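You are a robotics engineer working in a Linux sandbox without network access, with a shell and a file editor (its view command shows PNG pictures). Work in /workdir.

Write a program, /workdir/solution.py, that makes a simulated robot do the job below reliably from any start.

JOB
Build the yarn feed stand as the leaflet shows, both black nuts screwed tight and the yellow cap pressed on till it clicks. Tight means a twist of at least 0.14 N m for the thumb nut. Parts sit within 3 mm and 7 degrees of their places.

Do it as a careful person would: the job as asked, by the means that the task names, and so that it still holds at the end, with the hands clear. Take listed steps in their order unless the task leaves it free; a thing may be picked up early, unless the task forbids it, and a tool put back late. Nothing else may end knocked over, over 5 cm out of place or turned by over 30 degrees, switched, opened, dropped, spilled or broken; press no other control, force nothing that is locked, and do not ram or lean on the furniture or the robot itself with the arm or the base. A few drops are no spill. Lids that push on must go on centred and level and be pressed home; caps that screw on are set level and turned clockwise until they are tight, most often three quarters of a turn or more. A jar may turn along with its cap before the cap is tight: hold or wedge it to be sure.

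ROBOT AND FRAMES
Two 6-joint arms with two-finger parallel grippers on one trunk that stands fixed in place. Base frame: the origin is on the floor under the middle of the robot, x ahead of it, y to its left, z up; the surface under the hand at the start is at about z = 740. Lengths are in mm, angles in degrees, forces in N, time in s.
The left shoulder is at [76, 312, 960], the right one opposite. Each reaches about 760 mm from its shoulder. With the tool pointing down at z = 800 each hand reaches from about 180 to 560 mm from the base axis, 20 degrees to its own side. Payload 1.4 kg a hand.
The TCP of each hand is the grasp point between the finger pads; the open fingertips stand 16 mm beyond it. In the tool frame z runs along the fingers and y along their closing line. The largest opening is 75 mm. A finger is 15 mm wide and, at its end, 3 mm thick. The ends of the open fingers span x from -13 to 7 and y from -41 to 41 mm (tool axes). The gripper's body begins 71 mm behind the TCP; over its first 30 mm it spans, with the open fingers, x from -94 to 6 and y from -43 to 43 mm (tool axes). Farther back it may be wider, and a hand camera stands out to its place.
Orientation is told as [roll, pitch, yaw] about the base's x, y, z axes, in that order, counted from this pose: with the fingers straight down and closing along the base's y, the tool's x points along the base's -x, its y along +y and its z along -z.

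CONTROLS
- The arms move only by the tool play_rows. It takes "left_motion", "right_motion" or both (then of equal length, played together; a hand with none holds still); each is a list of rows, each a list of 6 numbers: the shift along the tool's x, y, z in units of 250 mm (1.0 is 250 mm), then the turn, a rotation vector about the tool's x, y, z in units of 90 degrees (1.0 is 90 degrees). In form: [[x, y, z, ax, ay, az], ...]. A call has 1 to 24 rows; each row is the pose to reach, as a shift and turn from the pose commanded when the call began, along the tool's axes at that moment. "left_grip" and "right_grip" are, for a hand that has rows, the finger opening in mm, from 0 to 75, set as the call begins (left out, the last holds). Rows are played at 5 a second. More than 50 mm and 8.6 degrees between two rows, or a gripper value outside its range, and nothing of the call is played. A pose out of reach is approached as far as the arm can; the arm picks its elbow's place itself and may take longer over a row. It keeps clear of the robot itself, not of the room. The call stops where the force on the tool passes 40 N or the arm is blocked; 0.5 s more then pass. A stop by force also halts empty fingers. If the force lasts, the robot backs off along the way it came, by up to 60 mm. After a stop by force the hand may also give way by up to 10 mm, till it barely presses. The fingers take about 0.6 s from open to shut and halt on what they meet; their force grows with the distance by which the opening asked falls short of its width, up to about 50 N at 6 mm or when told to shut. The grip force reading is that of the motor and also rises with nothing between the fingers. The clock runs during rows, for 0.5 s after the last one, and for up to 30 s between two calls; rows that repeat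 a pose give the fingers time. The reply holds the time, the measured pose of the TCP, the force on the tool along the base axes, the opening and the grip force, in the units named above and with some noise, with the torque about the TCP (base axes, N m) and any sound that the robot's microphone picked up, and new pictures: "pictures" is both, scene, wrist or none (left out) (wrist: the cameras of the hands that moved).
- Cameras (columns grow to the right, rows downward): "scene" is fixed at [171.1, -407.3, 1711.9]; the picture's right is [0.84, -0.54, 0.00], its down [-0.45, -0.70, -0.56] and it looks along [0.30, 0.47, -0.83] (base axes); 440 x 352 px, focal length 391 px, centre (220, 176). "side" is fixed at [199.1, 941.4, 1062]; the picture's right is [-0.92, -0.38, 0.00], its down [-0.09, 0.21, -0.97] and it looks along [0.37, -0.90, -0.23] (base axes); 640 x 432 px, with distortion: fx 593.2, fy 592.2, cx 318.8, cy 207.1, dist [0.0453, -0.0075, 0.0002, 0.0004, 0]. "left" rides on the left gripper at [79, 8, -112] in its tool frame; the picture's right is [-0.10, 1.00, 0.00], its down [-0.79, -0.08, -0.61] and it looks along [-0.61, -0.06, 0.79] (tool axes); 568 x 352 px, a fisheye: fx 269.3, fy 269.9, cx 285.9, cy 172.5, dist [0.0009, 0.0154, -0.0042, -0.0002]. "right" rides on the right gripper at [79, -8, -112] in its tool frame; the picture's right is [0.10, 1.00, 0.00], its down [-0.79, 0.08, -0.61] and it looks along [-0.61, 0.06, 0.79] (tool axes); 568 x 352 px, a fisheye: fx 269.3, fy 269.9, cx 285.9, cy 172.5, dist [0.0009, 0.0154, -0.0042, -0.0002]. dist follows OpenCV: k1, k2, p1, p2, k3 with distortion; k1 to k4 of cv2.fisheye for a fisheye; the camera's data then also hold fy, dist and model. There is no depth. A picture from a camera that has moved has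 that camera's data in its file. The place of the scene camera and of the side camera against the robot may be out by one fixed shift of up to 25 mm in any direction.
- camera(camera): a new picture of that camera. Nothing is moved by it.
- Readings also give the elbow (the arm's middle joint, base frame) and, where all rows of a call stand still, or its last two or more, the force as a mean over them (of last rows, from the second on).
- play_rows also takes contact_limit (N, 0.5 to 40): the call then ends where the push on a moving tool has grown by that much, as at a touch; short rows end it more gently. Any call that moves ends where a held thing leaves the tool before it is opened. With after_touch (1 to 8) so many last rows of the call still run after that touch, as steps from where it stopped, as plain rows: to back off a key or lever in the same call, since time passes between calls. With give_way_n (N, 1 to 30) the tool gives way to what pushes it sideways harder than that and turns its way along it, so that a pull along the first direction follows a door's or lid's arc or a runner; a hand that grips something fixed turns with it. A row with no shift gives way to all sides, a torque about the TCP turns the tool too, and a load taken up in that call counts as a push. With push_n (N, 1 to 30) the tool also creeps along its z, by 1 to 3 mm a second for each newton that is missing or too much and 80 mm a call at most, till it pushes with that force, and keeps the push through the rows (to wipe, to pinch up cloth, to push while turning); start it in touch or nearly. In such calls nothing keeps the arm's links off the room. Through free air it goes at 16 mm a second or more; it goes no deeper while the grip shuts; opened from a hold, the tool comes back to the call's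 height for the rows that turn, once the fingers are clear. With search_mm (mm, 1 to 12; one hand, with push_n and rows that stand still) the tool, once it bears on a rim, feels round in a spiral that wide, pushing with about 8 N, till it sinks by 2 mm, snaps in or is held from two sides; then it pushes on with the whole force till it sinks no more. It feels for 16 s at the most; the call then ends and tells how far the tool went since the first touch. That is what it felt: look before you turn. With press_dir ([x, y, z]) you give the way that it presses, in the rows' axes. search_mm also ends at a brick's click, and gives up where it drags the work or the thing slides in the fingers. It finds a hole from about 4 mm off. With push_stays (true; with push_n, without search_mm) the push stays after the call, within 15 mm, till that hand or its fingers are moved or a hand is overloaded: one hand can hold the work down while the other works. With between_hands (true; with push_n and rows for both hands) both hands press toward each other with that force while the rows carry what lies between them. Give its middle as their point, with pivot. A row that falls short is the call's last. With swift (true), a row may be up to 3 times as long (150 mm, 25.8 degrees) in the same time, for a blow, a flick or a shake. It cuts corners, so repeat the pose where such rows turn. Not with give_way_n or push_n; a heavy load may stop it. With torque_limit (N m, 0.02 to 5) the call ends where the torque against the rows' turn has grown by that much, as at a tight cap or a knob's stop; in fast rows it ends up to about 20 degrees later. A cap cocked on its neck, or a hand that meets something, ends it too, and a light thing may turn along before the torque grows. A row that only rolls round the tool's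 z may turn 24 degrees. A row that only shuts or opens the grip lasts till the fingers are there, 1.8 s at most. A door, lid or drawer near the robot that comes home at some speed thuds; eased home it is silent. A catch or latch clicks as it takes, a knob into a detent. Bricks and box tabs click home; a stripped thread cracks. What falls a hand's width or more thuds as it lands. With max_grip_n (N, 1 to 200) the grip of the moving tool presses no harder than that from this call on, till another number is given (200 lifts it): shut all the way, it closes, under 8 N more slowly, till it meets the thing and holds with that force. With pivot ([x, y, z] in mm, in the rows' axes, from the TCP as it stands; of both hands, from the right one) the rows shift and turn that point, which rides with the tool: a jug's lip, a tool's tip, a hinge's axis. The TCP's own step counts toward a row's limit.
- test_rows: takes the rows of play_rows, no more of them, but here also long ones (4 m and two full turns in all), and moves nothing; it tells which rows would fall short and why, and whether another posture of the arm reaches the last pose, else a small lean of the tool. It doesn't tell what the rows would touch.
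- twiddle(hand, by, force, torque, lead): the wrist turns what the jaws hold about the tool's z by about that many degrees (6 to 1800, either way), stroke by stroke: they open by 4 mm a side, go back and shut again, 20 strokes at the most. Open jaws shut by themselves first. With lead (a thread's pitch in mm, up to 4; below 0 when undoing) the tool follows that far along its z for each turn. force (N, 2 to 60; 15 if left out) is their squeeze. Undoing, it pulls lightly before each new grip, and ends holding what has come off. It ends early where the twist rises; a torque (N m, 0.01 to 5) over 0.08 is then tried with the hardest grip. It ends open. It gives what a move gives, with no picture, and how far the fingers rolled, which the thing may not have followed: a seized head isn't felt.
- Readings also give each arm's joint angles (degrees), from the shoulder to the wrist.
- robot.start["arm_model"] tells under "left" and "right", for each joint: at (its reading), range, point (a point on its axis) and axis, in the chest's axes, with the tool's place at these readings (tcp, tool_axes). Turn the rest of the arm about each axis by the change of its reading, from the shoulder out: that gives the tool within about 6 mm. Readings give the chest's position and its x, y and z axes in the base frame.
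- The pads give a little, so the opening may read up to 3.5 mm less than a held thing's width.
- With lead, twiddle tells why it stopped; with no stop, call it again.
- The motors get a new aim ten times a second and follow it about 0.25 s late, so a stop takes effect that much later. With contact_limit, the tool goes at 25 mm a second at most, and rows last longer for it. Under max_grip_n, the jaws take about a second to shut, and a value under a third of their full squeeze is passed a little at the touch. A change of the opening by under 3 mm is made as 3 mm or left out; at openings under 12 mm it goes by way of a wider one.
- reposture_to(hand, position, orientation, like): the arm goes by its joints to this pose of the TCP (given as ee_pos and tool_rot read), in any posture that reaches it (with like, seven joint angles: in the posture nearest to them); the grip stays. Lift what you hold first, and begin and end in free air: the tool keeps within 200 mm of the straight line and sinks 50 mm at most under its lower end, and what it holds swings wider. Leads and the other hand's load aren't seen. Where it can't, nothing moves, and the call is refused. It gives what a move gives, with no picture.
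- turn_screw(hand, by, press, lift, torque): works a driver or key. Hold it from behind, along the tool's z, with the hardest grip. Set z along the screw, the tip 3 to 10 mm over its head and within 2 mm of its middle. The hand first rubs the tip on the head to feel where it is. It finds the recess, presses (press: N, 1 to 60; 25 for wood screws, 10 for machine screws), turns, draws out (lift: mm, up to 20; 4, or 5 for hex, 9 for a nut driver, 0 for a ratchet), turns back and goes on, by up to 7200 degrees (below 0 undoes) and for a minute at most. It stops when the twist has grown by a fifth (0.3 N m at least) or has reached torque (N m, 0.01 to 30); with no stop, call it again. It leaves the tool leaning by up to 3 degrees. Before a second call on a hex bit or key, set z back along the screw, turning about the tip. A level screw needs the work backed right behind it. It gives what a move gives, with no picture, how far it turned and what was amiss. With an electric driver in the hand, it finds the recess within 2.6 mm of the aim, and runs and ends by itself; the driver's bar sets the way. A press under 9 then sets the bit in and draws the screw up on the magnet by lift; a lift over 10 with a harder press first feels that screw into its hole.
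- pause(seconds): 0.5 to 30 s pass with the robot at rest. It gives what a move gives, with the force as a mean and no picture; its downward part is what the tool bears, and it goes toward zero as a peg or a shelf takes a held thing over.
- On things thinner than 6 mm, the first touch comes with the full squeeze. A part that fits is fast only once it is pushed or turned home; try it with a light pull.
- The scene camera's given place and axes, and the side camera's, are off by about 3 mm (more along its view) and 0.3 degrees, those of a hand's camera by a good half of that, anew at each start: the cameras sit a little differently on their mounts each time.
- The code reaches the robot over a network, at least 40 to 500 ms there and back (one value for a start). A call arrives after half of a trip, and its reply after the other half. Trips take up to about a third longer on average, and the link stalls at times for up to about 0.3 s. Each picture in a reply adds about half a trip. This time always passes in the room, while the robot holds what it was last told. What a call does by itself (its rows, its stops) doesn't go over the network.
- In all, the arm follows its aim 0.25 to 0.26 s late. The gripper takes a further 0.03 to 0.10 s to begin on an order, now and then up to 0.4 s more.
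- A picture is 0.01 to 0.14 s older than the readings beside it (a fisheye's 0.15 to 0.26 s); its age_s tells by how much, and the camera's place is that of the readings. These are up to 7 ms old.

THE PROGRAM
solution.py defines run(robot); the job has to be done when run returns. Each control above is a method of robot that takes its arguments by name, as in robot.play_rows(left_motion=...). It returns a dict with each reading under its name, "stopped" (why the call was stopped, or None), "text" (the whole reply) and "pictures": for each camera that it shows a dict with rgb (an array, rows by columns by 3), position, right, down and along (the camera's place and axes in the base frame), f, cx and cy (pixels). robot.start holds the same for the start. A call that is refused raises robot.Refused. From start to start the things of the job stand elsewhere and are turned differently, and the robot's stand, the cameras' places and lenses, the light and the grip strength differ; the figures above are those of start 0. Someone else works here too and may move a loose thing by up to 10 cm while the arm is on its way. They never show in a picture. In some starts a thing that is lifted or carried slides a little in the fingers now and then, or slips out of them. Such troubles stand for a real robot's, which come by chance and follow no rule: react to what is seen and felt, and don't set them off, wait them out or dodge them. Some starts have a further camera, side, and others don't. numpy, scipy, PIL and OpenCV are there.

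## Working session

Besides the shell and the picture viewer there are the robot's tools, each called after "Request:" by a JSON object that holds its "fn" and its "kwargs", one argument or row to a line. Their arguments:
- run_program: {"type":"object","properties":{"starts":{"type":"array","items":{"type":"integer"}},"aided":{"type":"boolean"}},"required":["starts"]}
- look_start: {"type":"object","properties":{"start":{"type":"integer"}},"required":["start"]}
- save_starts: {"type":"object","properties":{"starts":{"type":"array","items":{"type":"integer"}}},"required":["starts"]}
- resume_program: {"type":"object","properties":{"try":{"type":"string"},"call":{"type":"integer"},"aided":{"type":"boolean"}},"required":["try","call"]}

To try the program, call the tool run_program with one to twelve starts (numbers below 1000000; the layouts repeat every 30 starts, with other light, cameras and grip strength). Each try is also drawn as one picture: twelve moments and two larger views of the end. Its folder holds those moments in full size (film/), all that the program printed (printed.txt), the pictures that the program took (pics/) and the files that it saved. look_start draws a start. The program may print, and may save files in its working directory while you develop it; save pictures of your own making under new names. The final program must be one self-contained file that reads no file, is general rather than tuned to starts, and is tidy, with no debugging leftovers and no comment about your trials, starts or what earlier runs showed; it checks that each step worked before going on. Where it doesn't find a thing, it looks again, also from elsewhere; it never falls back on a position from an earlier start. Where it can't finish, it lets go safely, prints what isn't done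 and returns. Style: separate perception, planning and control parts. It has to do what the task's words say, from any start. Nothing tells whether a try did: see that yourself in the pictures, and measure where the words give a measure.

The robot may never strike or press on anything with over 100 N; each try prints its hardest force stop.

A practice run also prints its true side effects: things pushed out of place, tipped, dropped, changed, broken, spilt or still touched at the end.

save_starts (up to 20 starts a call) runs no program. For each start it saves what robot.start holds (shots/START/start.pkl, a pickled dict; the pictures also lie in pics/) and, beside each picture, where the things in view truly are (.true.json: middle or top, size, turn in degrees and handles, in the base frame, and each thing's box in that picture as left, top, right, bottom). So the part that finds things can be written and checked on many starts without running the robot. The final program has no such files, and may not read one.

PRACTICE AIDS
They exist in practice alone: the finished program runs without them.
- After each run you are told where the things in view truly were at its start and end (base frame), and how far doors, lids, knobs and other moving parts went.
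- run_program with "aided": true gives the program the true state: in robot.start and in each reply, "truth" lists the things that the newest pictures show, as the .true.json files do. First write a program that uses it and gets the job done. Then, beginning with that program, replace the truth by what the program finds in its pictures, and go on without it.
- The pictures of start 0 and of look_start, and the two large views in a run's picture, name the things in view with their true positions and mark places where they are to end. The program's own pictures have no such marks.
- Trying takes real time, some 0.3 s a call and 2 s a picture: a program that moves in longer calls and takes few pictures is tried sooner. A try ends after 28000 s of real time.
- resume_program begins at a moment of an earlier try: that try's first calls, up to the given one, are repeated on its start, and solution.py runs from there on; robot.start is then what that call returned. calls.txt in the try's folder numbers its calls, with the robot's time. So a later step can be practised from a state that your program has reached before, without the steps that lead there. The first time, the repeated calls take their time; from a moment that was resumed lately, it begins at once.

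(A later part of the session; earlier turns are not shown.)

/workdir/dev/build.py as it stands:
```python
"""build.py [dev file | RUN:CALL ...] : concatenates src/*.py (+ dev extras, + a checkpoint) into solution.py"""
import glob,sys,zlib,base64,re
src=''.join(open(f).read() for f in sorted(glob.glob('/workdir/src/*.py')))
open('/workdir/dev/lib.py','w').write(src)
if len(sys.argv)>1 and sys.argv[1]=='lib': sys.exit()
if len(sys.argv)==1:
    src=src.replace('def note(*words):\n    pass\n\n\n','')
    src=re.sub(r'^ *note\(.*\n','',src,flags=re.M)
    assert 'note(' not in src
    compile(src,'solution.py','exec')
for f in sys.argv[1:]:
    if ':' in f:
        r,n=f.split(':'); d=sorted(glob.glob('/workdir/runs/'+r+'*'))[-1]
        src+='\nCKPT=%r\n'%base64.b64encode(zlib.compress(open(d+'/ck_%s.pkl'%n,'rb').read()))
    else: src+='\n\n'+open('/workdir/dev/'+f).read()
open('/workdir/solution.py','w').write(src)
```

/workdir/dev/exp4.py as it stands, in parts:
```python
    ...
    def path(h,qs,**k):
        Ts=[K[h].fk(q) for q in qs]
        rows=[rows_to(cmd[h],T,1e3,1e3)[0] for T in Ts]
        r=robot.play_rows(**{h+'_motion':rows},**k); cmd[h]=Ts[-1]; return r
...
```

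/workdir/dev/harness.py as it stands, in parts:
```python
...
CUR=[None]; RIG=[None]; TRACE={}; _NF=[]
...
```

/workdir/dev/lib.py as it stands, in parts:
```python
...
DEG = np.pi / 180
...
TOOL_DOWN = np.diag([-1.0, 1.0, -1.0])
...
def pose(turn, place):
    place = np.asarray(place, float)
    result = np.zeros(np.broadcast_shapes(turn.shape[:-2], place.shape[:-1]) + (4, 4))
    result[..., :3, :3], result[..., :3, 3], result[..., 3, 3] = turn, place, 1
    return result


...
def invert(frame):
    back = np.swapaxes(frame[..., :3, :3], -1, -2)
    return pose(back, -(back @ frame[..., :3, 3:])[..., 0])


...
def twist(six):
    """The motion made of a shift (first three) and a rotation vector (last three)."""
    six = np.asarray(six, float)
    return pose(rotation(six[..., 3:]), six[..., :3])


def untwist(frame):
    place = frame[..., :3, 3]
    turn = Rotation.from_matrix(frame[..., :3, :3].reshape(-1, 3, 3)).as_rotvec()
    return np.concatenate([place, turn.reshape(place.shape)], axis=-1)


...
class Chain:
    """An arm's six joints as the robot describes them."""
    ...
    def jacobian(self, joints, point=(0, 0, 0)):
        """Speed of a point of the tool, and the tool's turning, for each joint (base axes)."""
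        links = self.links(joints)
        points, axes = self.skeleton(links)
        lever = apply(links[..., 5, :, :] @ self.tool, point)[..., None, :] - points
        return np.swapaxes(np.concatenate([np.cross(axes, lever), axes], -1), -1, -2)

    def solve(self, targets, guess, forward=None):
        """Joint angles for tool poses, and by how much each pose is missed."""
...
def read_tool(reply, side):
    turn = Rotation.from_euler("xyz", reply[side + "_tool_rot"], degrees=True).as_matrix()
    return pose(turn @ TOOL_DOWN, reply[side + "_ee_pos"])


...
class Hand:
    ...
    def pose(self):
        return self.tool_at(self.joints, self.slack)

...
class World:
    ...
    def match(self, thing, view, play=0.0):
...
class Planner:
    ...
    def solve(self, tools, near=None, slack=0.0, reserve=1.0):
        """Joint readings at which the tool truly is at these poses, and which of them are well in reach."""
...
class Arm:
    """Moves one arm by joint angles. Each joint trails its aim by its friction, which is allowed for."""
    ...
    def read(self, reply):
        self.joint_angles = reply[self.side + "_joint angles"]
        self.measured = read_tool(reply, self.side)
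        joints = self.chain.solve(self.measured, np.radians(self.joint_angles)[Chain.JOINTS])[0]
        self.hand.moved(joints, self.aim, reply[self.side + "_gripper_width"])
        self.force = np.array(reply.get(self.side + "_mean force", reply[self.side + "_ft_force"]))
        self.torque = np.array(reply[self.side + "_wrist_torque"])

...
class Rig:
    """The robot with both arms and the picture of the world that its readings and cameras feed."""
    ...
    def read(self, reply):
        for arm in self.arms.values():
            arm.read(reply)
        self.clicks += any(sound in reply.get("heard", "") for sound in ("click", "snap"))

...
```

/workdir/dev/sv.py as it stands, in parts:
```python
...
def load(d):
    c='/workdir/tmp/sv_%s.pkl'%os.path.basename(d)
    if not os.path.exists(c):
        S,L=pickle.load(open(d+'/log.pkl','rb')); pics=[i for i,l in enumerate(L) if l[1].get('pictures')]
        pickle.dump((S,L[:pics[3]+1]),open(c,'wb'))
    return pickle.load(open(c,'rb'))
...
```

```bash
cd /workdir && grep -h -c STOPPED runs/02[2-4]_*/notes.txt | tr '\n' ' '; echo; grep STOPPED runs/02[2-4]_*/notes.txt | cut -c1-130; cat > tmp/p3.py <<'EOF'
_rd0=Rig.read
def _r(self,rep):
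    _rd0(self,rep); a=self.arms['right']
    print(CUR[0].r.n,'lag',(a.command-a.measured)[:3,3].round(1),'q',(a.hand.joints/DEG).round(1),'aim-q',((a.aim-a.hand.joints)/DEG).round(1),a.force,(rep.get('stopped') or '')[:20])
Rig.read=_r
EOF
ls runs/024_start129 | grep ck_ | tr '\n' ' '; PRE="$(cat tmp/p3.py)" python3 dev/ov.py 024_start129 489 530 2>&1 | cut -c1-200
```

```text
2 4 0 0 0 0 0 0 0 0 1 2 1 0 1 0 0 1 0 1 0 1 1 0 0 2 3 0 0 0 0 0 0 0 0 0 
runs/022_start47/notes.txt:[566 1477] STOPPED stopped in row 9 (right hand): the force on the tool passed its limit 
runs/022_start47/notes.txt:[582 1517] STOPPED stopped in row 14 (right hand): the arm was blocked; the commanded pos
runs/022_start55/notes.txt:[331 799] STOPPED stopped in row 4 (right hand): the arm was blocked; the commanded pose
runs/022_start55/notes.txt:[377 904] STOPPED stopped in row 4 (right hand): the arm was blocked; the commanded pose
runs/022_start55/notes.txt:[540 1230] STOPPED stopped in row 8 (right hand): the arm was blocked (hand on something 
runs/022_start55/notes.txt:[548 1242] STOPPED stopped in row 4 (right hand): the arm was blocked; the commanded pose
runs/022_start64/notes.txt:[127 277] STOPPED stopped in row 6 (right hand): the held thing left the tool; the comma
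runs/022_start65/notes.txt:[423 1076] STOPPED stopped in row 6 (right hand): the held thing left the tool; the comma
runs/022_start65/notes.txt:[441 1112] STOPPED stopped in row 6 (right hand): the held thing left the tool; the comma
runs/023_start66/notes.txt:[487 1169] STOPPED stopped in row 10 (right hand): the arm was blocked; the commanded pos
runs/023_start68/notes.txt:[416 1030] STOPPED stopped in row 5 (right hand): the held thing left the tool; the comma
runs/023_start71/notes.txt:[114 303] STOPPED stopped in row 8 (left hand): the held thing left the tool; the comman
runs/023_start77/notes.txt:[453 1235] STOPPED stopped in row 5 (right hand): the arm was blocked; the commanded pose
runs/023_start85/notes.txt:[107 258] STOPPED stopped in row 5 (left hand): the held thing left the tool; the comman
runs/023_start93/notes.txt:[103 233] STOPPED stopped in row 6 (left hand): the held thing left the tool; the comman
runs/024_start126/notes.txt:[507 1185] STOPPED stopped in row 8 (right hand): the arm was blocked; the commanded pose
runs/024_start126/notes.txt:[519 1204] STOPPED stopped in row 8 (right hand): the arm was blocked; the commanded pose
runs/024_start129/notes.txt:[445 1128] STOPPED stopped in row 5 (right hand): the arm was blocked; the commanded pose
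runs/024_start129/notes.txt:[505 1270] STOPPED stopped in row 4 (right hand): the arm was blocked; the commanded pose
runs/024_start129/notes.txt:[511 1279] STOPPED stopped in row 5 (right hand): the arm was blocked; the commanded pose
ck_102.pkl ck_125.pkl ck_147.pkl ck_17.pkl ck_252.pkl ck_38.pkl ck_381.pkl ck_406.pkl ck_430.pkl ck_462.pkl ck_489.pkl ck_538.pkl ck_581.pkl ck_59.pkl ck_606.pkl ck_628.pkl ck_81.pkl 490 lag [-0.6  2.3 -4.9] q [ 9.  54.6 60.6 54.6 60.8 25.9] aim-q [ 0.1  1.  -0.5  0.1 -0.5  0.4] [-3.85 -0.5   0.33] 
491 lag [ 1.6  1.1 -9.8] q [ 20.9  51.9  58.6  -3.   85.4 -10.9] aim-q [ 0.2  1.2 -0.6  0.   0.4 -0.4] [-3.9 -1.2  1.2] 
492 lag [ -0.    0.1 -16.2] q [ 20.9  54.2  58.6  -3.1  85.5 -10.8] aim-q [ 0.1  1.5 -0.4  0.4  0.2 -0.4] [-2.51 -1.05  1.37] 
493 lag [ -0.    0.1 -16. ] q [ 20.8  54.2  58.6  -3.1  85.4 -10.9] aim-q [ 0.1  1.5 -0.4  0.4  0.3 -0.4] [-2.17 -1.16  0.94] 
494 lag [ 1.2 -0.4 -0.9] q [19.7 60.3 56.9 -4.1 81.2 -8.3] aim-q [-0.1  0.2  0.  -0.6 -0.3  0.3] [-0.6  0.9  0.5] 
495 lag [ 1.2 -0.3 -0.9] q [19.7 60.3 57.  -4.1 81.2 -8.3] aim-q [-0.1  0.3 -0.  -0.6 -0.2  0.3] [0.12 0.2  0.25] 
496 lag [ 1.3 -0.3 -2.6] q [19.5 60.  57.2 -4.3 81.1 -8.2] aim-q [-0.1  0.5 -0.3 -0.3 -0.2  0.1] [-1.9  0.1  0.3] 
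497 lag [ 1.2 -0.3 -2.6] q [19.5 60.1 57.1 -4.3 81.1 -8.2] aim-q [-0.1  0.5 -0.3 -0.3 -0.2  0.1] [-1.97 -0.42  0.33] 
498 lag [ 1.9 -0.2 -0.3] q [19.6 60.2 56.9 -3.9 81.3 -8. ] aim-q [-0.1  0.4 -0.4 -0.4 -0.3 -0. ] [-1.7 -0.5  0.3] 
499 lag [ 1.8 -0.2 -0.3] q [19.5 60.3 56.8 -3.9 81.2 -8. ] aim-q [-0.1  0.4 -0.3 -0.5 -0.3 -0. ] [-2.08 -0.66 -0.11] 
500 lag [-0.6  0.1 -3.9] q [19.5 60.5 56.1 -3.9 81.1 -8.3] aim-q [-0.   0.2  0.3 -0.4 -0.1  0.2] [-0.3 -0.3  0.2] 
501 lag [-0.6  0.2 -3.8] q [19.4 60.5 56.  -3.9 80.9 -8.3] aim-q [ 0.   0.2  0.4 -0.4  0.   0.2] [ 0.19 -0.08  0.2 ] 
502 lag [-0.4 -0.4 -3.8] q [19.5 60.5 56.  -3.8 80.9 -8.1] aim-q [-0.   0.2  0.4 -0.5  0.   0.1] [-0.12  0.23  0.29] 
503 lag [-0.4 -0.4 -3.8] q [19.5 60.5 56.  -3.8 80.9 -8.1] aim-q [-0.   0.2  0.4 -0.5  0.   0.1] [-0.53 -0.07  0.56] 
504 lag [ 5.4  1.6 29.8] q [19.5 59.8 55.4 -0.8 80.9 -8.2] aim-q [-0.  -1.5 -1.5  0.1  0.1  0.1] [-2.28 -0.78 -2.74] 
505 lag [ 9.4  2.9 43.6] q [19.5 60.  54.4 -0.1 80.9 -8.2] aim-q [ 0.1 -2.2 -1.3 -2.2  0.4 -0.1] [-1.06 -0.12 -2.86] stopped in row 4 (ri
506 lag [ 9.6  3.  44.1] q [19.5 60.  54.4 -0.  80.9 -8.1] aim-q [ 0.1 -2.2 -1.3 -2.3  0.4 -0.1] [ 2.2  0.5 -0.1] 
507 lag [ 0.6 -0.5  0.9] q [19.6 60.  54.5 -0.  80.9 -8.1] aim-q [-0.  -0.  -0.1 -0.   0.1 -0. ] [-0.3  0.7 -0.6] 
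mast: the right arm did not finish a move: stopped in row 4 (right hand): the arm was blocked; the commanded pose is now the measured one
508 lag [ 0.6 -0.4  1. ] q [19.6 60.1 54.4  0.2 81.  -8.1] aim-q [-0.1 -0.   0.  -0.2 -0.1 -0. ] [-0.35 -0.18 -0.98] 
509 lag [-0.  -0.5  0.2] q [19.6 60.1 54.3  0.2 80.9 -8.1] aim-q [-0.  -0.1  0.1 -0.   0.1  0. ] [ 1.45  0.49 -0.4 ] 
510 lag [ 5.8  1.4 33.6] q [19.7 59.3 52.7  4.8 81.1 -8.1] aim-q [-0.1 -1.7 -1.9  0.2 -0.1 -0. ] [-1.61 -1.01 -3.03] 
511 lag [10.7  3.5 52. ] q [19.6 59.5 51.9  5.2 81.  -8.1] aim-q [-0.1 -2.4 -2.1 -1.9 -0.2 -0.2] [-1.11 -0.27 -3.05] stopped in row 5 (ri
512 lag [10.9  3.6 52.5] q [19.6 59.6 51.8  5.3 80.8 -8.1] aim-q [-0.  -2.4 -2.1 -2.  -0.1 -0.1] [ 2.1 -0.9 -0.1] 
513 lag [0.9 0.  1.2] q [19.6 59.5 52.1  5.4 80.9 -8.1] aim-q [-0.   0.1 -0.3 -0.  -0.  -0. ] [-1.4  0.  -1.7] 
mast: the right arm did not finish a move: stopped in row 5 (right hand): the arm was blocked; the commanded pose is now the measured one
514 lag [0.9 0.  1.3] q [19.6 59.5 52.1  5.4 80.9 -8.1] aim-q [-0.   0.1 -0.3 -0.  -0.  -0. ] [-0.52 -0.19 -0.8 ] 
515 lag [-0.1 -0.   0.1] q [19.6 59.5 52.1  5.4 80.9 -8.1] aim-q [ 0. -0.  0. -0.  0.  0.] [ 0.64 -0.05 -0.88] 
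516 lag [ 4.4  1.6 29.4] q [19.6 58.7 50.2  9.5 80.9 -8.1] aim-q [-0.  -1.3 -2.3  0.9 -0.   0. ] [ 0.03 -0.4  -2.71] 
517 lag [ 4.   1.3 19.1] q [19.6 58.1 47.2 11.4 80.9 -8.1] aim-q [-0.  -0.8 -0.8 -0.8 -0.   0.1] [-3.77 -1.19 -2.94] 
518 lag [ 4.2  1.5 -0.4] q [19.6 59.2 49.9 10.1 80.9 -8. ] aim-q [-0.   0.7 -0.4 -1.4 -0.1  0.1] [1.98 0.63 0.08] 
519 lag [3.6 1.5 9.7] q [19.6 58.  46.3 15.7 80.9 -8.1] aim-q [ 0.   0.  -1.2 -0.2  0.1  0. ] [-5.47 -1.98 -2.45] 
520 lag [6.6 2.7 5.4] q [19.6 59.1 45.9 15.3 81.  -8.1] aim-q [ 0.1  0.8 -1.3 -1.4  0.2  0.1] [-6.6  -2.53 -1.93] 
521 lag [ 6.2  2.7 29.8] q [19.7 58.9 45.3 15.1 81.  -8.1] aim-q [ 0.1 -1.5 -0.7 -1.9  0.1  0.1] [ 1.96  0.62 -1.26] 
522 lag [ 5.2 -0.3 -2.4] q [ 51.   40.   76.1   6.6 131.4  24.4] aim-q [-0.2  0.9 -0.3 -1.5  1.1  0.6] [-0.42  0.66 -0.34] 
523 lag [ 5.1  0.  -1.9] q [ 51.   40.   76.1   6.7 131.3  24.4] aim-q [-0.1  0.9 -0.2 -1.6  1.2  0.6] [-0.44 -0.25 -0.07] 
524 lag [ 5.3  0.3 -1.6] q [ 51.   39.9  76.2   6.6 131.3  24.4] aim-q [-0.1  1.  -0.4 -1.5  1.2  0.6] [-0.35 -0.11 -0.26] 
525 lag [2.5 3.4 0. ] q [ 50.2  43.   76.    4.9 131.2  26.1] aim-q [-0.1  0.6 -0.6 -0.6 -0.3  0.3] [-0.4  0.4 -0.1] 
526 lag [2.5 3.4 0. ] q [ 50.2  43.   76.    4.9 131.2  26.1] aim-q [-0.1  0.6 -0.6 -0.6 -0.3  0.3] [-0.31  0.45  0.83] 
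527 lag [ 1.4  0.9 -8.1] q [ 50.2  43.2  76.7   2.7 131.   25.9] aim-q [-0.2  1.  -0.3 -0.1 -0.6  0.5] [-1.4 -1.7  0.5] 
528 lag [ -3.8  -4.  -17.2] q [ 50.4  43.3  76.9   2.1 131.2  26. ] aim-q [-0.   1.   0.6  1.  -0.2  0.1] [-0.4  1.1  2.7] 
529 lag [ -5.2  -3.4 -17.9] q [ 50.6  43.1  77.9   0.5 131.9  25.7] aim-q [-0.   0.8  0.7  1.5 -0.7  0.4] [1.3 1.7 3.7] 
530 lag [4.3 2.  3.2] q [ 50.2  43.1  75.6   5.6 130.6  26.2] aim-q [-0.2  0.3 -0.7 -0.8 -0.2  0.2] [-1.7 -0.4  0.2] 
```

```bash
cd /workdir && python3 dev/build.py lib && cat > dev/lagdata.py <<'EOF'
"""collects (aim - q) at the ends of calls from logs -> tmp/lag.pkl"""
import sys,glob,pickle,os
os.environ['OMP_NUM_THREADS']=os.environ['OPENBLAS_NUM_THREADS']='1'
sys.path.insert(0,'/workdir/dev')
from lib import *
rows=[]
for d in sorted(sum((glob.glob('/workdir/runs/'+p+'*') for p in sys.argv[1:]),[])):
    S,L=pickle.load(open(d+'/log.pkl','rb'))
    for side in('left','right'):
        ch=Chain(S,side); cmd=read_tool(S,side); aim=ch.rest; q=ch.rest; shut=False
        for n,(name,k,r) in enumerate(L):
            m=k.get(side+'_motion')
            if side+'_grip' in k: shut=k[side+'_grip']==0
            if name=='reposture_to':
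                if k['hand']==side: cmd=read_tool(L[n-1][2],side); aim=q
                continue
            if not m: continue
            tools=cmd@twist(np.array(m)*Arm.ROW_UNITS); cmd=tools[-1]
            q0=q; q=ch.solve(read_tool(r,side),np.radians(r[side+'_joint angles'])[Chain.JOINTS])[0]
            if r['stopped'] or not np.abs(m).max(): continue
            a0=aim; aims=ch.solve(tools[-6:],q)[0]; aim=aims[-1]
            w=r[side+'_gripper_width'] if shut else 0
            if len(m)<6: aims=np.vstack([[a0]*(6-len(m)),aims])
            rows.append(dict(run=d[-12:],side=side,n=n+1,rows=len(m),q=q,q0=q0,aim=aim,aims=aims,w=w,swift=k.get('swift'),lev=ch.jacobian(q)[2]/1000,glev=ch.jacobian(q,(-40,0,-110))[2]/1000,z=r[side+'_ee_pos'][2]))
pickle.dump(rows,open('/workdir/tmp/lag.pkl','wb')); print(len(rows))
EOF
time python3 dev/lagdata.py 023 024
```

```text
9492
real	0m21.257s
user	0m19.324s
sys	0m1.856s
```

```bash
cd /workdir && cat > tmp/lag.py <<'EOF'
import pickle,numpy as np
np.set_printoptions(precision=2,suppress=True,linewidth=200)
R=pickle.load(open('tmp/lag.pkl','rb')); D=np.pi/180; K=np.array([80,80,80,10,10,10.])
def kind(w):
    for k,a,b in(('empty',-1,3),('barF',10,14.5),('mast',16,19),('cap/core',19.5,22),('bar',22.3,23.6),('nut/brass',23.7,26),('wax',28,30.5),('disc',31.5,35),('cone',40,44),('seat',51,55)):
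        if a<w<b: return k
# travel ends: long moves, last rows equal, joints that were still moving the same way
T=[r for r in R if not r['swift'] and r['rows']>5 and np.abs(r['q']-r['q0']).max()>12*D and np.abs(r['aims'][-1]-r['aims'][-3]).max()<1e-3]
print(len(T))
for j in (0,1,2,3,4,5):
    out=[]
    for k in('empty','disc','nut/brass','seat','cone','mast','bar','barF'):
        S=[r for r in T if kind(r['w'])==k and abs(r['aims'][-3][j]-r['aims'][-6][j])>1.0*D and (r['aims'][-3][j]-r['aims'][-4][j])*(r['aims'][-3][j]-r['aims'][-6][j])>0 and abs(r['q'][j]-r['q0'][j])>3*D]
        if len(S)<6: continue
        s=np.array([np.sign(r['aims'][-3][j]-r['aims'][-6][j]) for r in S]); e=np.array([(r['aim']-r['q'])[j]/D for r in S]); lev=np.array([r['lev'][j] for r in S]); g=np.array([r['glev'][j] for r in S])
        if k=='empty':
            A=np.c_[s,s*np.abs(g),g]; c=np.linalg.lstsq(A,e,rcond=None)[0]; c0=c
            print('j',j+1,'empty n',len(S),'fric %.2f + %.2f*|lever|, sag %.2f*lever'%tuple(c),'rms %.2f'%np.std(e-A@c),'lever range',np.percentile(g,[5,50,95]),'frac+ %.2f'%(s>0).mean())
        else:
            res=e-np.c_[s,s*np.abs(g),g]@c0; x=lev/K[j]/D
            if np.abs(x).mean()>.05: print('     ',k,len(S),'weight %.2f'%(res@x/(x@x)),'rms %.2f'%np.std(res),'frac+ %.2f'%(s>0).mean())
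EOF
python3 tmp/lag.py
```

```text
2325
j 1 empty n 1564 fric 0.23 + 0.00*|lever|, sag 0.00*lever rms 0.19 lever range [ 0. -0.  0.] frac+ 0.47
j 2 empty n 1718 fric -0.06 + 3.01*|lever|, sag 0.42*lever rms 0.27 lever range [-0.53 -0.33 -0.28] frac+ 0.53
      disc 49 weight 0.04 rms 0.29 frac+ 0.98
      nut/brass 93 weight 0.18 rms 0.28 frac+ 1.00
      seat 35 weight 0.47 rms 0.31 frac+ 1.00
      cone 20 weight 0.81 rms 0.35 frac+ 0.80
      mast 26 weight 1.59 rms 0.38 frac+ 0.85
      bar 17 weight 1.32 rms 0.26 frac+ 0.24
      barF 22 weight 0.89 rms 0.37 frac+ 0.95
j 3 empty n 1603 fric 0.40 + 1.51*|lever|, sag 0.55*lever rms 0.41 lever range [-0.33 -0.26 -0.22] frac+ 0.58
      nut/brass 17 weight 0.66 rms 0.60 frac+ 0.00
      seat 6 weight 0.64 rms 0.48 frac+ 0.83
      cone 9 weight 0.76 rms 0.29 frac+ 0.22
      mast 9 weight -0.50 rms 0.48 frac+ 0.44
      bar 14 weight 0.14 rms 0.34 frac+ 0.79
      barF 22 weight 0.29 rms 0.34 frac+ 0.18
j 4 empty n 1557 fric 0.48 + 5.58*|lever|, sag 0.56*lever rms 0.32 lever range [-0.09 -0.02  0.  ] frac+ 0.45
      nut/brass 16 weight 0.04 rms 0.33 frac+ 0.94
      seat 7 weight -0.09 rms 0.29 frac+ 0.14
      cone 12 weight 0.50 rms 0.33 frac+ 0.83
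      mast 7 weight 1.23 rms 0.85 frac+ 0.14
      bar 11 weight 0.75 rms 0.23 frac+ 0.73
      barF 21 weight 0.99 rms 0.97 frac+ 0.14
j 5 empty n 1361 fric 0.59 + 6.48*|lever|, sag 5.67*lever rms 0.15 lever range [-0.03 -0.    0.02] frac+ 0.49
      nut/brass 6 weight -0.15 rms 0.15 frac+ 0.00
      mast 8 weight 0.19 rms 0.26 frac+ 0.50
      bar 10 weight 0.41 rms 0.33 frac+ 0.10
      barF 22 weight -0.03 rms 0.12 frac+ 0.32
j 6 empty n 1527 fric 0.58 + 11.26*|lever|, sag 0.43*lever rms 0.19 lever range [-0.  0.  0.] frac+ 0.46
      mast 6 weight -0.70 rms 0.05 frac+ 0.50
      barF 14 weight -0.82 rms 0.13 frac+ 0.57
```

```bash
cd /workdir && cat > tmp/blk.py <<'EOF'
import sys,glob,pickle,os
sys.path.insert(0,'/workdir/dev')
from lib import *
np.set_printoptions(precision=1,suppress=True,linewidth=200)
out=[]
for d in sorted(sum((glob.glob('/workdir/runs/'+p+'*') for p in sys.argv[1:]),[])):
    if not os.path.exists(d+'/log.pkl'): continue
    S,L=pickle.load(open(d+'/log.pkl','rb'))
    if os.path.exists(d+'/first.txt') and open(d+'/first.txt').read()!='0': continue
    for side in('left','right'):
        cmd=read_tool(S,side)
        for n,(name,k,r) in enumerate(L):
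            m=k.get(side+'_motion')
            if name=='reposture_to':
                if k['hand']==side: cmd=pose(np.eye(3),k['position']); cmd[:3,:3]=Rotation.from_euler('xyz',k['orientation'],degrees=True).as_matrix()@TOOL_DOWN
                continue
            if not m: continue
            tools=cmd@twist(np.array(m)*Arm.ROW_UNITS); cmd=tools[-1]
            lag=untwist(invert(read_tool(r,side))@cmd)
            b='blocked' in (r['stopped'] or '')
            still=0
            while still+1<len(m) and np.abs(np.array(m[-1])-m[-2-still]).max()<1e-4: still+=1
            if b or (np.linalg.norm(lag[:3])>34 and not r['stopped']): out.append((np.linalg.norm(lag[:3]),np.linalg.norm(lag[3:])/DEG,d[-12:],n+1,len(m),still,(r['stopped'] or '')[:60]))
for o in sorted(out): print('%.1f %.1f'%o[:2],*o[2:])
EOF
python3 tmp/blk.py 020 021 022 023 024 | tail -70
```

```text
118.0 20.1 /022_start63 616 3 0 
119.7 20.9 /023_start71 661 3 0 
120.8 20.7 /022_start58 565 3 0 
121.2 20.1 024_start126 669 3 0 
121.8 21.5 /023_start67 585 3 0 
122.1 21.5 /021_start42 585 3 0 
122.3 21.4 /021_start48 596 3 0 
122.6 21.5 024_start170 577 3 0 
122.9 20.8 /023_start75 582 3 0 
123.0 21.4 /022_start64 649 3 0 
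123.2 20.7 024_start143 607 3 0 
123.3 21.7 /021_start43 557 3 0 
123.5 20.6 /021_start53 649 3 0 
123.7 21.0 /021_start45 589 3 0 
123.7 21.7 024_start140 601 3 0 
124.9 21.9 /022_start57 619 3 0 
125.5 21.9 024_start152 584 3 0 
125.6 20.9 /023_start83 609 3 0 
126.0 22.3 024_start167 601 3 0 
126.9 22.1 024_start122 573 3 0 
128.2 22.2 024_start130 600 3 0 
128.4 22.8 /021_start44 551 3 0 
128.8 22.0 024_start129 678 3 0 
130.1 22.7 /021_start52 563 3 0 
130.3 22.6 /022_start62 599 3 0 
130.4 22.3 /023_start85 705 3 0 
130.7 22.5 /021_start46 558 3 0 
131.6 22.9 024_start137 603 3 0 
134.7 23.2 /022_start63 617 3 0 
138.0 24.0 /022_start58 566 3 0 
138.0 24.3 /021_start48 597 3 0 
138.3 24.7 024_start140 602 3 0 
139.3 23.6 024_start126 670 3 0 
140.3 24.1 /023_start75 583 3 0 
140.7 24.0 /021_start53 650 3 0 
140.8 24.9 024_start167 602 3 0 
141.7 24.8 024_start152 585 3 0 
142.3 24.6 /021_start45 590 3 0 
142.8 25.2 024_start122 574 3 0 
143.0 25.6 /021_start44 552 3 0 
144.1 25.1 024_start130 601 3 0 
144.4 25.3 /021_start46 559 2 0 
144.6 24.5 /023_start83 610 3 0 
144.9 25.8 /021_start52 564 3 0 
146.5 26.0 024_start137 604 3 0 
146.9 25.2 024_start129 679 3 0 
150.3 26.8 /021_start48 598 2 0 
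150.9 26.1 /022_start63 618 3 0 
151.0 27.2 024_start140 603 3 0 
153.7 27.1 /022_start58 567 3 0 
155.4 27.8 024_start122 575 2 0 
155.5 27.5 024_start152 586 2 0 
156.6 26.8 024_start126 671 3 0 
156.9 27.8 024_start130 602 3 0 
157.8 28.6 /021_start44 553 3 0 
158.9 28.3 024_start137 605 3 0 
159.3 28.5 /021_start52 565 3 0 
159.5 27.5 /021_start45 591 3 0 
161.6 27.7 /023_start83 611 3 0 
163.8 28.8 /022_start63 619 3 0 
167.7 29.9 024_start152 587 2 0 
173.3 30.4 /021_start45 592 3 0 
174.8 31.7 /021_start52 566 3 0 
176.4 30.6 /023_start83 612 3 0 
185.3 34.2 /021_start52 567 2 0 
190.9 33.5 /021_start45 593 3 0 
192.7 33.4 /023_start83 613 3 0 
201.7 37.2 /021_start52 568 3 0 
215.0 40.2 /021_start52 569 2 0 
243.6 45.5 /021_start52 570 2 0 stopped in row 2 (right hand): the arm was blocked; the comm
```

```bash
cd /workdir && python3 tmp/blk.py 020 021 022 023 024 > tmp/blk.txt; grep blocked tmp/blk.txt | cut -c1-100; echo; echo "not blocked, with still rows:"; grep -v blocked tmp/blk.txt | awk '$6>=1' | awk '$1>37' | tail -40;
```

```text
5.2 0.5 024_start126 507 8 2 stopped in row 8 (right hand): the arm was blocked; the comm
7.7 0.2 024_start126 519 8 2 stopped in row 8 (right hand): the arm was blocked; the comm
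10.7 2.1 /022_start55 377 4 2 stopped in row 4 (right hand): the arm was blocked; the comm
14.9 2.9 /022_start55 331 4 2 stopped in row 4 (right hand): the arm was blocked; the comm
15.4 2.6 /022_start55 548 4 2 stopped in row 4 (right hand): the arm was blocked; the comm
34.2 3.5 /023_start66 487 10 2 stopped in row 10 (right hand): the arm was blocked; the com
41.5 4.9 024_start129 445 5 2 stopped in row 5 (right hand): the arm was blocked; the comm
44.7 5.6 024_start129 505 4 2 stopped in row 4 (right hand): the arm was blocked; the comm
49.5 5.3 /023_start77 453 5 2 stopped in row 5 (right hand): the arm was blocked; the comm
53.2 6.5 024_start129 511 5 2 stopped in row 5 (right hand): the arm was blocked; the comm
60.4 14.3 /022_start55 540 8 2 stopped in row 8 (right hand): the arm was blocked (hand on 
78.9 9.4 /022_start47 582 14 1 stopped in row 14 (right hand): the arm was blocked; the com
243.6 45.5 /021_start52 570 2 0 stopped in row 2 (right hand): the arm was blocked; the comm

not blocked, with still rows:
46.5 6.0 /022_start61 483 5 2 
46.5 4.6 /021_start50 483 4 2 
46.7 6.0 /021_start54 520 3 2 
46.9 4.3 /021_start50 484 8 2 
47.0 6.2 /022_start63 483 5 2 
47.1 4.7 024_start170 492 8 2 
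47.2 5.8 /021_start45 501 4 2 
47.5 5.2 024_start126 586 3 2 
47.5 4.9 /023_start66 575 3 2 
47.7 4.5 024_start143 510 8 2 
47.9 6.2 /021_start52 484 4 2 
48.0 5.3 /023_start83 495 6 2 
48.3 4.5 /021_start53 544 8 2 
48.3 4.3 024_start130 511 8 2 
48.9 4.4 /023_start83 494 8 2 
49.0 5.5 /022_start60 501 5 2 
49.1 5.5 /021_start51 486 5 2 
49.6 5.5 024_start171 479 4 2 
49.9 6.0 /023_start66 577 5 2 
50.4 6.3 /023_start71 517 5 2 
50.5 6.1 024_start126 588 5 2 
51.5 5.9 /021_start50 485 6 2 
51.6 6.5 /022_start58 462 5 2 
52.0 6.3 /021_start51 487 3 2 
52.5 6.0 024_start170 493 5 2 
53.2 6.1 024_start140 519 6 2 
53.3 6.0 024_start143 511 6 2 
53.4 6.4 /023_start83 493 4 2 
53.4 5.8 024_start130 510 4 2 
54.8 3.5 /022_start65 429 5 2 
55.1 6.4 /021_start53 545 6 2 
57.8 6.3 024_start130 512 6 2 
61.2 5.7 /022_start65 438 5 2 
63.6 6.4 /022_start65 435 5 2 
63.7 6.6 /022_start65 432 5 2 
74.5 7.2 /022_start65 430 4 2 
89.0 11.9 /022_start65 439 7 2 
93.6 12.7 /022_start65 436 7 2 
96.4 13.6 /022_start65 433 6 2 
110.6 1.4 /022_start47 339 22 2 
```

```bash
cd /workdir && grep -h "shifted.*block" runs/02[1-4]_*/notes.txt | cut -c1-120 | head -40; cat > tmp/blk2.py <<'EOF'
import sys,glob,pickle,os,numpy as np
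np.set_printoptions(precision=1,suppress=True,linewidth=200)
for d in sorted(sum((glob.glob('/workdir/runs/'+p+'*') for p in sys.argv[1:]),[])):
    if not os.path.exists(d+'/log.pkl'): continue
    S,L=pickle.load(open(d+'/log.pkl','rb'))
    seen={}
    for r in [S]+[l[2] for l in L]:
        for t in r.get('truth',[]):
            seen.setdefault(t['name'],[]).append(t)
    if d.endswith('start122'): print(list(seen)); print([v[0] for k,v in seen.items() if 'block' in k])
    o=[]
    for k,v in seen.items():
        key='middle' if 'middle' in v[0] else 'top' if 'top' in v[0] else None
        if key and any(w in k for w in('block','strip','box','leaflet','base')):
            m=np.linalg.norm(np.array(v[-1][key])-v[0][key])
            if m>3: o.append('%s %.0f/%.0f'%(k,m,v[-1].get('turn',0)-v[0].get('turn',0)))
    print(d[-12:],o)
EOF
python3 tmp/blk2.py 022 023 024
```

```text
[508 1256] shifted left block [-7.7  9.2 -0.1  0.   0.   0.2] 0.14 7 -> 0.97 3
[515 1462] shifted left block [-8.4  0.   0.1  0.  -0.   3.9] 0.42 1 -> 0.96 4
[515 1242] shifted right block [-17.   -0.3   0.3  -0.   -0.   -0. ] 0.27 3 -> 0.99 5
[534 1286] shifted right block [-3.1 -7.3  2.5 -0.7 -0.5 -0.3] 0.56 50 -> 0.89 20
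[507 1330] shifted left block [-26.4  20.5  -0.7   0.1   0.1  -0.1] 0.31 2 -> 0.96 19
[488 1286] shifted left block [-5.   5.7 -0.1  0.  -0.   0. ] 0.10 24 -> 0.99 1
[520 1194] shifted left block [-11.2  10.2  -0.4   0.1   0.   -1. ] 0.20 21 -> 0.89 4
[527 1281] shifted left block [-8.8 -8.2 -0.1 -0.   0.  -8.8] 0.44 18 -> 0.93 7
[565 1380] shifted right block [-0.3 -1.5  0.3  0.  -0.   6.2] 0.59 25 -> 0.94 1
[488 1268] shifted left block [-7.2  9.1 -0.2  0.   0.   0.6] 0.10 9 -> 0.95 3
[490 1232] shifted left block [-4.4  9.3 -0.4  0.1 -0.  -4.7] 0.43 9 -> 0.87 4
[551 1318] shifted left block [-13.8  -2.2  -0.1   0.    0.   -0.6] 0.50 1 -> 0.79 3
[51 119] shifted left block [ 1.5 -1.1 -0.1  0.   0.  -3.6] 0.70 15 -> 0.95 1
[523 1238] shifted left block [-12.7  -5.4  -0.1  -0.    0.    1.7] 0.50 14 -> 0.94 3
[336 901] shifted right block [-3.8  8.9 -0.1  0.   0.   0.9] 0.63 26
[507 1259] shifted left block [-3.3 17.4 -0.   0.   0.  -0.1] 0.49 4
[559 1387] shifted right block [-3.6  4.8 -0.4  0.   0.  -0.3] 0.52 10
[515 1350] shifted left block [-2.8  6.8 -0.   0.   0.   0.2] 0.36 28
[82 200] shifted right block [-9.1 -1.  -0.1  0.   0.   1.8] 0.43 2
[467 1173] shifted left block [-12.8  -3.6   0.    0.    0.   -0.1] 0.45 5
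[525 1319] shifted right block [ 0.7 -4.5  0.1  0.   0.  -3.3] 0.69 20
[520 1208] shifted left block [-10.6   1.   -0.    0.    0.    0.1] 0.43 1
[540 1235] shifted left block [-8.2  9.6 -0.   0.   0.   0.6] 0.13 0
[399 1103] shifted right block [-3.8 -1.2  0.3  0.   0.   0.5] 0.35 15
[487 1339] shifted left block [-3.   6.  -0.   0.   0.  -0.1] 0.53 28
[520 1198] shifted left block [-13.6  -4.5   0.    0.    0.    0.8] 0.57 11
[487 1155] shifted left block [-11.1  -7.   -0.    0.    0.    1.3] 0.36 8
[517 1164] shifted left block [ 3.2 14.3 -0.   0.   0.  -0.6] 0.51 8
[466 1124] shifted right block [ 8.  -0.9 -0.1  0.   0.   0.7] 0.84 77
[470 1132] shifted right block [-8.5  0.5 -0.   0.   0.  -1.4] 0.39 4
[474 1142] shifted right block [ 5.3 -1.9 -0.   0.   0.   0.5] 0.85 50
[484 1163] shifted right block [ 6.5 -1.4 -0.1  0.   0.   0.1] 0.64 11
[493 1177] shifted right block [-13.8  -0.6  -0.    0.    0.   -1.1] 0.36 1
[581 1375] shifted left block [-13.9  -2.7  -0.    0.    0.   -0.5] 0.45 4
[485 1131] shifted left block [-8.2  0.5  0.   0.   0.   0.9] 0.57 0
[561 1331] shifted right block [-8.5 -3.1 -0.3  0.   0.   0.1] 0.46 20
[574 1360] shifted left block [ 6.5  0.9 -0.   0.   0.  -0.4] 0.67 2
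[521 1400] shifted left block [-6.5  9.5 -0.   0.   0.   0.4] 0.13 8
[437 1190] shifted right block [-7.6  9.8 -0.   0.   0.  -0.4] 0.07 1
[499 1265] shifted left block [-14.   -0.3  -0.    0.    0.    0.1] 0.58 2
/022_start47 []
/022_start55 []
/022_start56 []
/022_start57 []
/022_start58 []
/022_start59 []
/022_start60 []
/022_start61 []
/022_start62 []
/022_start63 []
/022_start64 []
/022_start65 []
/023_start66 []
/023_start67 []
/023_start68 []
/023_start69 []
/023_start70 []
/023_start71 []
/023_start75 []
/023_start77 []
/023_start83 []
/023_start85 []
/023_start93 []
/023_start94 []
['feed stand base', 'tension disc', 'wax ring', 'brass weight', 'cone seat', 'yarn cone', 'square mast', 'guide bar', 'thumb nut', 'mast cap']
[]
024_start122 []
024_start126 []
024_start129 []
024_start130 []
024_start137 []
024_start140 []
024_start141 []
024_start143 []
024_start152 []
024_start167 []
024_start170 []
024_start171 []
```

```bash
cd /workdir && cat > tmp/j3.py <<'EOF'
import sys,glob,pickle,os,re,numpy as np
out=[]
for d in sorted(sum((glob.glob('/workdir/runs/'+p+'*') for p in sys.argv[1:]),[])):
    S,L=pickle.load(open(d+'/log.pkl','rb'))
    cur=None
    for l in open(d+'/notes.txt'):
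        m=re.match(r'\[(\d+) \d+\] plan (\w+) (.*) (\d+)',l)
        if m: cur=[m[2],m[3],m[4],[],[],d[-8:]]; out.append(cur)
        m=re.match(r'\[(\d+) \d+\] take .*\[(.*)\]',l)
        if m and cur: cur[3].append(round(float(np.linalg.norm(np.array(m[2].split(),float))),1)); cur[4].append(L[int(m[1])-1][2][cur[0]+'_joint angles'][3])
for o in sorted([o for o in out if o[3] and min(o[4])<52],key=lambda o:min(o[4])): print(o)
EOF
python3 tmp/j3.py 022 023 024
```

```text
['right', 'red cone', '66', [2.9, 2.1, 5.5], [32.0, 30.4, 27.2], '_start47']
['right', 'red cone', '66', [2.6, 11.2, 13.2], [33.5, 29.7, 28.2], '_start47']
['right', 'red cone', '65', [11.2], [28.6], 'start126']
['right', 'red cone', '65', [14.0], [29.3], 'start126']
['right', 'red cone', '65', [12.7], [29.9], 'start126']
['right', 'red cone', '65', [4.5], [33.2], '_start66']
['right', 'red cone', '65', [9.7], [33.7], 'start126']
['right', 'red cone', '70', [1.6], [37.8], 'start126']
['right', 'red cone', '65', [9.8, 4.4, 2.6, 3.2], [41.9, 38.9, 38.6, 38.0], '_start66']
['right', 'mast', '75', [8.2, 6.2, 0.7], [41.6, 40.4, 41.6], 'start141']
['left', 'guide bar', '20', [8.9, 3.6, 2.3], [43.6, 42.0, 42.6], 'start130']
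['right', 'red cone', '70', [2.4, 2.7, 1.6], [44.0, 42.6, 42.2], '_start62']
['right', 'mast', '65', [1.4], [44.5], 'start126']
['left', 'guide bar', '20', [3.0, 2.6], [45.3, 45.6], '_start57']
['left', 'guide bar', '36', [1.6], [46.2], 'start167']
['right', 'mast', '80', [2.7, 2.8, 2.8, 3.4], [47.1, 46.9, 46.4, 46.6], 'start130']
['right', 'mast', '80', [1.8], [46.5], 'start170']
['left', 'guide bar', '36', [2.7], [47.0], '_start85']
['right', 'mast', '50', [2.1, 2.7, 1.6], [47.8, 47.5, 47.1], '_start57']
['right', 'red cone', '68', [0.8], [47.4], 'start137']
['left', 'guide bar', '36', [2.8], [47.4], 'start137']
['right', 'mast', '80', [0.8], [47.4], 'start171']
['left', 'cone seat', '40', [4.2, 3.0, 2.6], [48.2, 47.5, 47.7], 'start141']
['left', 'cone seat', '35', [3.4, 3.5, 10.2, 4.6], [48.0, 48.4, 47.6, 47.9], '_start47']
['right', 'mast', '80', [2.2, 2.7, 2.7, 2.0], [47.7, 48.6, 48.7, 48.8], 'start140']
['left', 'guide bar', '4', [1.2], [48.0], '_start62']
['left', 'cone seat', '35', [2.4], [48.0], 'start167']
['right', 'mast', '75', [5.7, 4.5, 1.2], [50.6, 49.4, 48.3], '_start85']
['left', 'guide bar', '4', [4.8, 3.3, 2.2], [48.6, 49.1, 48.5], 'start122']
['left', 'guide bar', '4', [2.1], [48.5], 'start152']
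['left', 'guide bar', '20', [1.2], [48.9], '_start60']
['left', 'cone seat', '35', [2.6], [48.9], '_start77']
['left', 'cone seat', '35', [2.3], [49.3], 'start137']
['left', 'guide bar', '12', [3.8, 3.3, 2.2], [49.6, 50.4, 50.7], 'start141']
['right', 'red cone', '68', [4.5, 1.0], [49.9, 50.7], '_start77']
['left', 'guide bar', '20', [1.0], [50.0], '_start61']
['left', 'cone seat', '30', [5.9, 2.3], [51.3, 50.1], 'start129']
['left', 'guide bar', '12', [3.8, 4.5, 3.8, 2.4], [50.9, 50.2, 50.3, 50.6], 'start171']
['left', 'cone seat', '30', [2.1], [50.5], 'start122']
['left', 'cone seat', '30', [4.4, 3.5, 2.6], [51.0, 50.6, 50.9], '_start62']
['right', 'mast', '45', [1.2], [50.6], 'start167']
['left', 'guide bar', '36', [1.2], [50.8], '_start59']
['right', 'mast', '75', [1.3], [50.9], '_start71']
['left', 'cone seat', '30', [1.7], [50.9], 'start141']
['right', 'red cone', '68', [1.7], [50.9], 'start167']
['left', 'guide bar', '28', [3.6, 2.5], [51.8, 51.4], '_start67']
['right', 'mast', '45', [1.6], [51.4], '_start77']
['left', 'guide bar', '12', [4.4, 4.5, 1.8], [52.0, 51.5, 52.0], 'start140']
['right', 'mast', '50', [2.1, 2.6, 1.8], [52.1, 51.6, 51.6], '_start59']
['right', 'mast', '75', [2.0], [51.6], '_start60']
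['right', 'cone seat', '35', [0.8], [51.6], 'start170']
['left', 'cone seat', '30', [2.6], [51.6], 'start171']
['right', 'cone seat', '35', [3.1, 3.3, 2.0], [52.0, 51.6, 52.0], 'start171']
```

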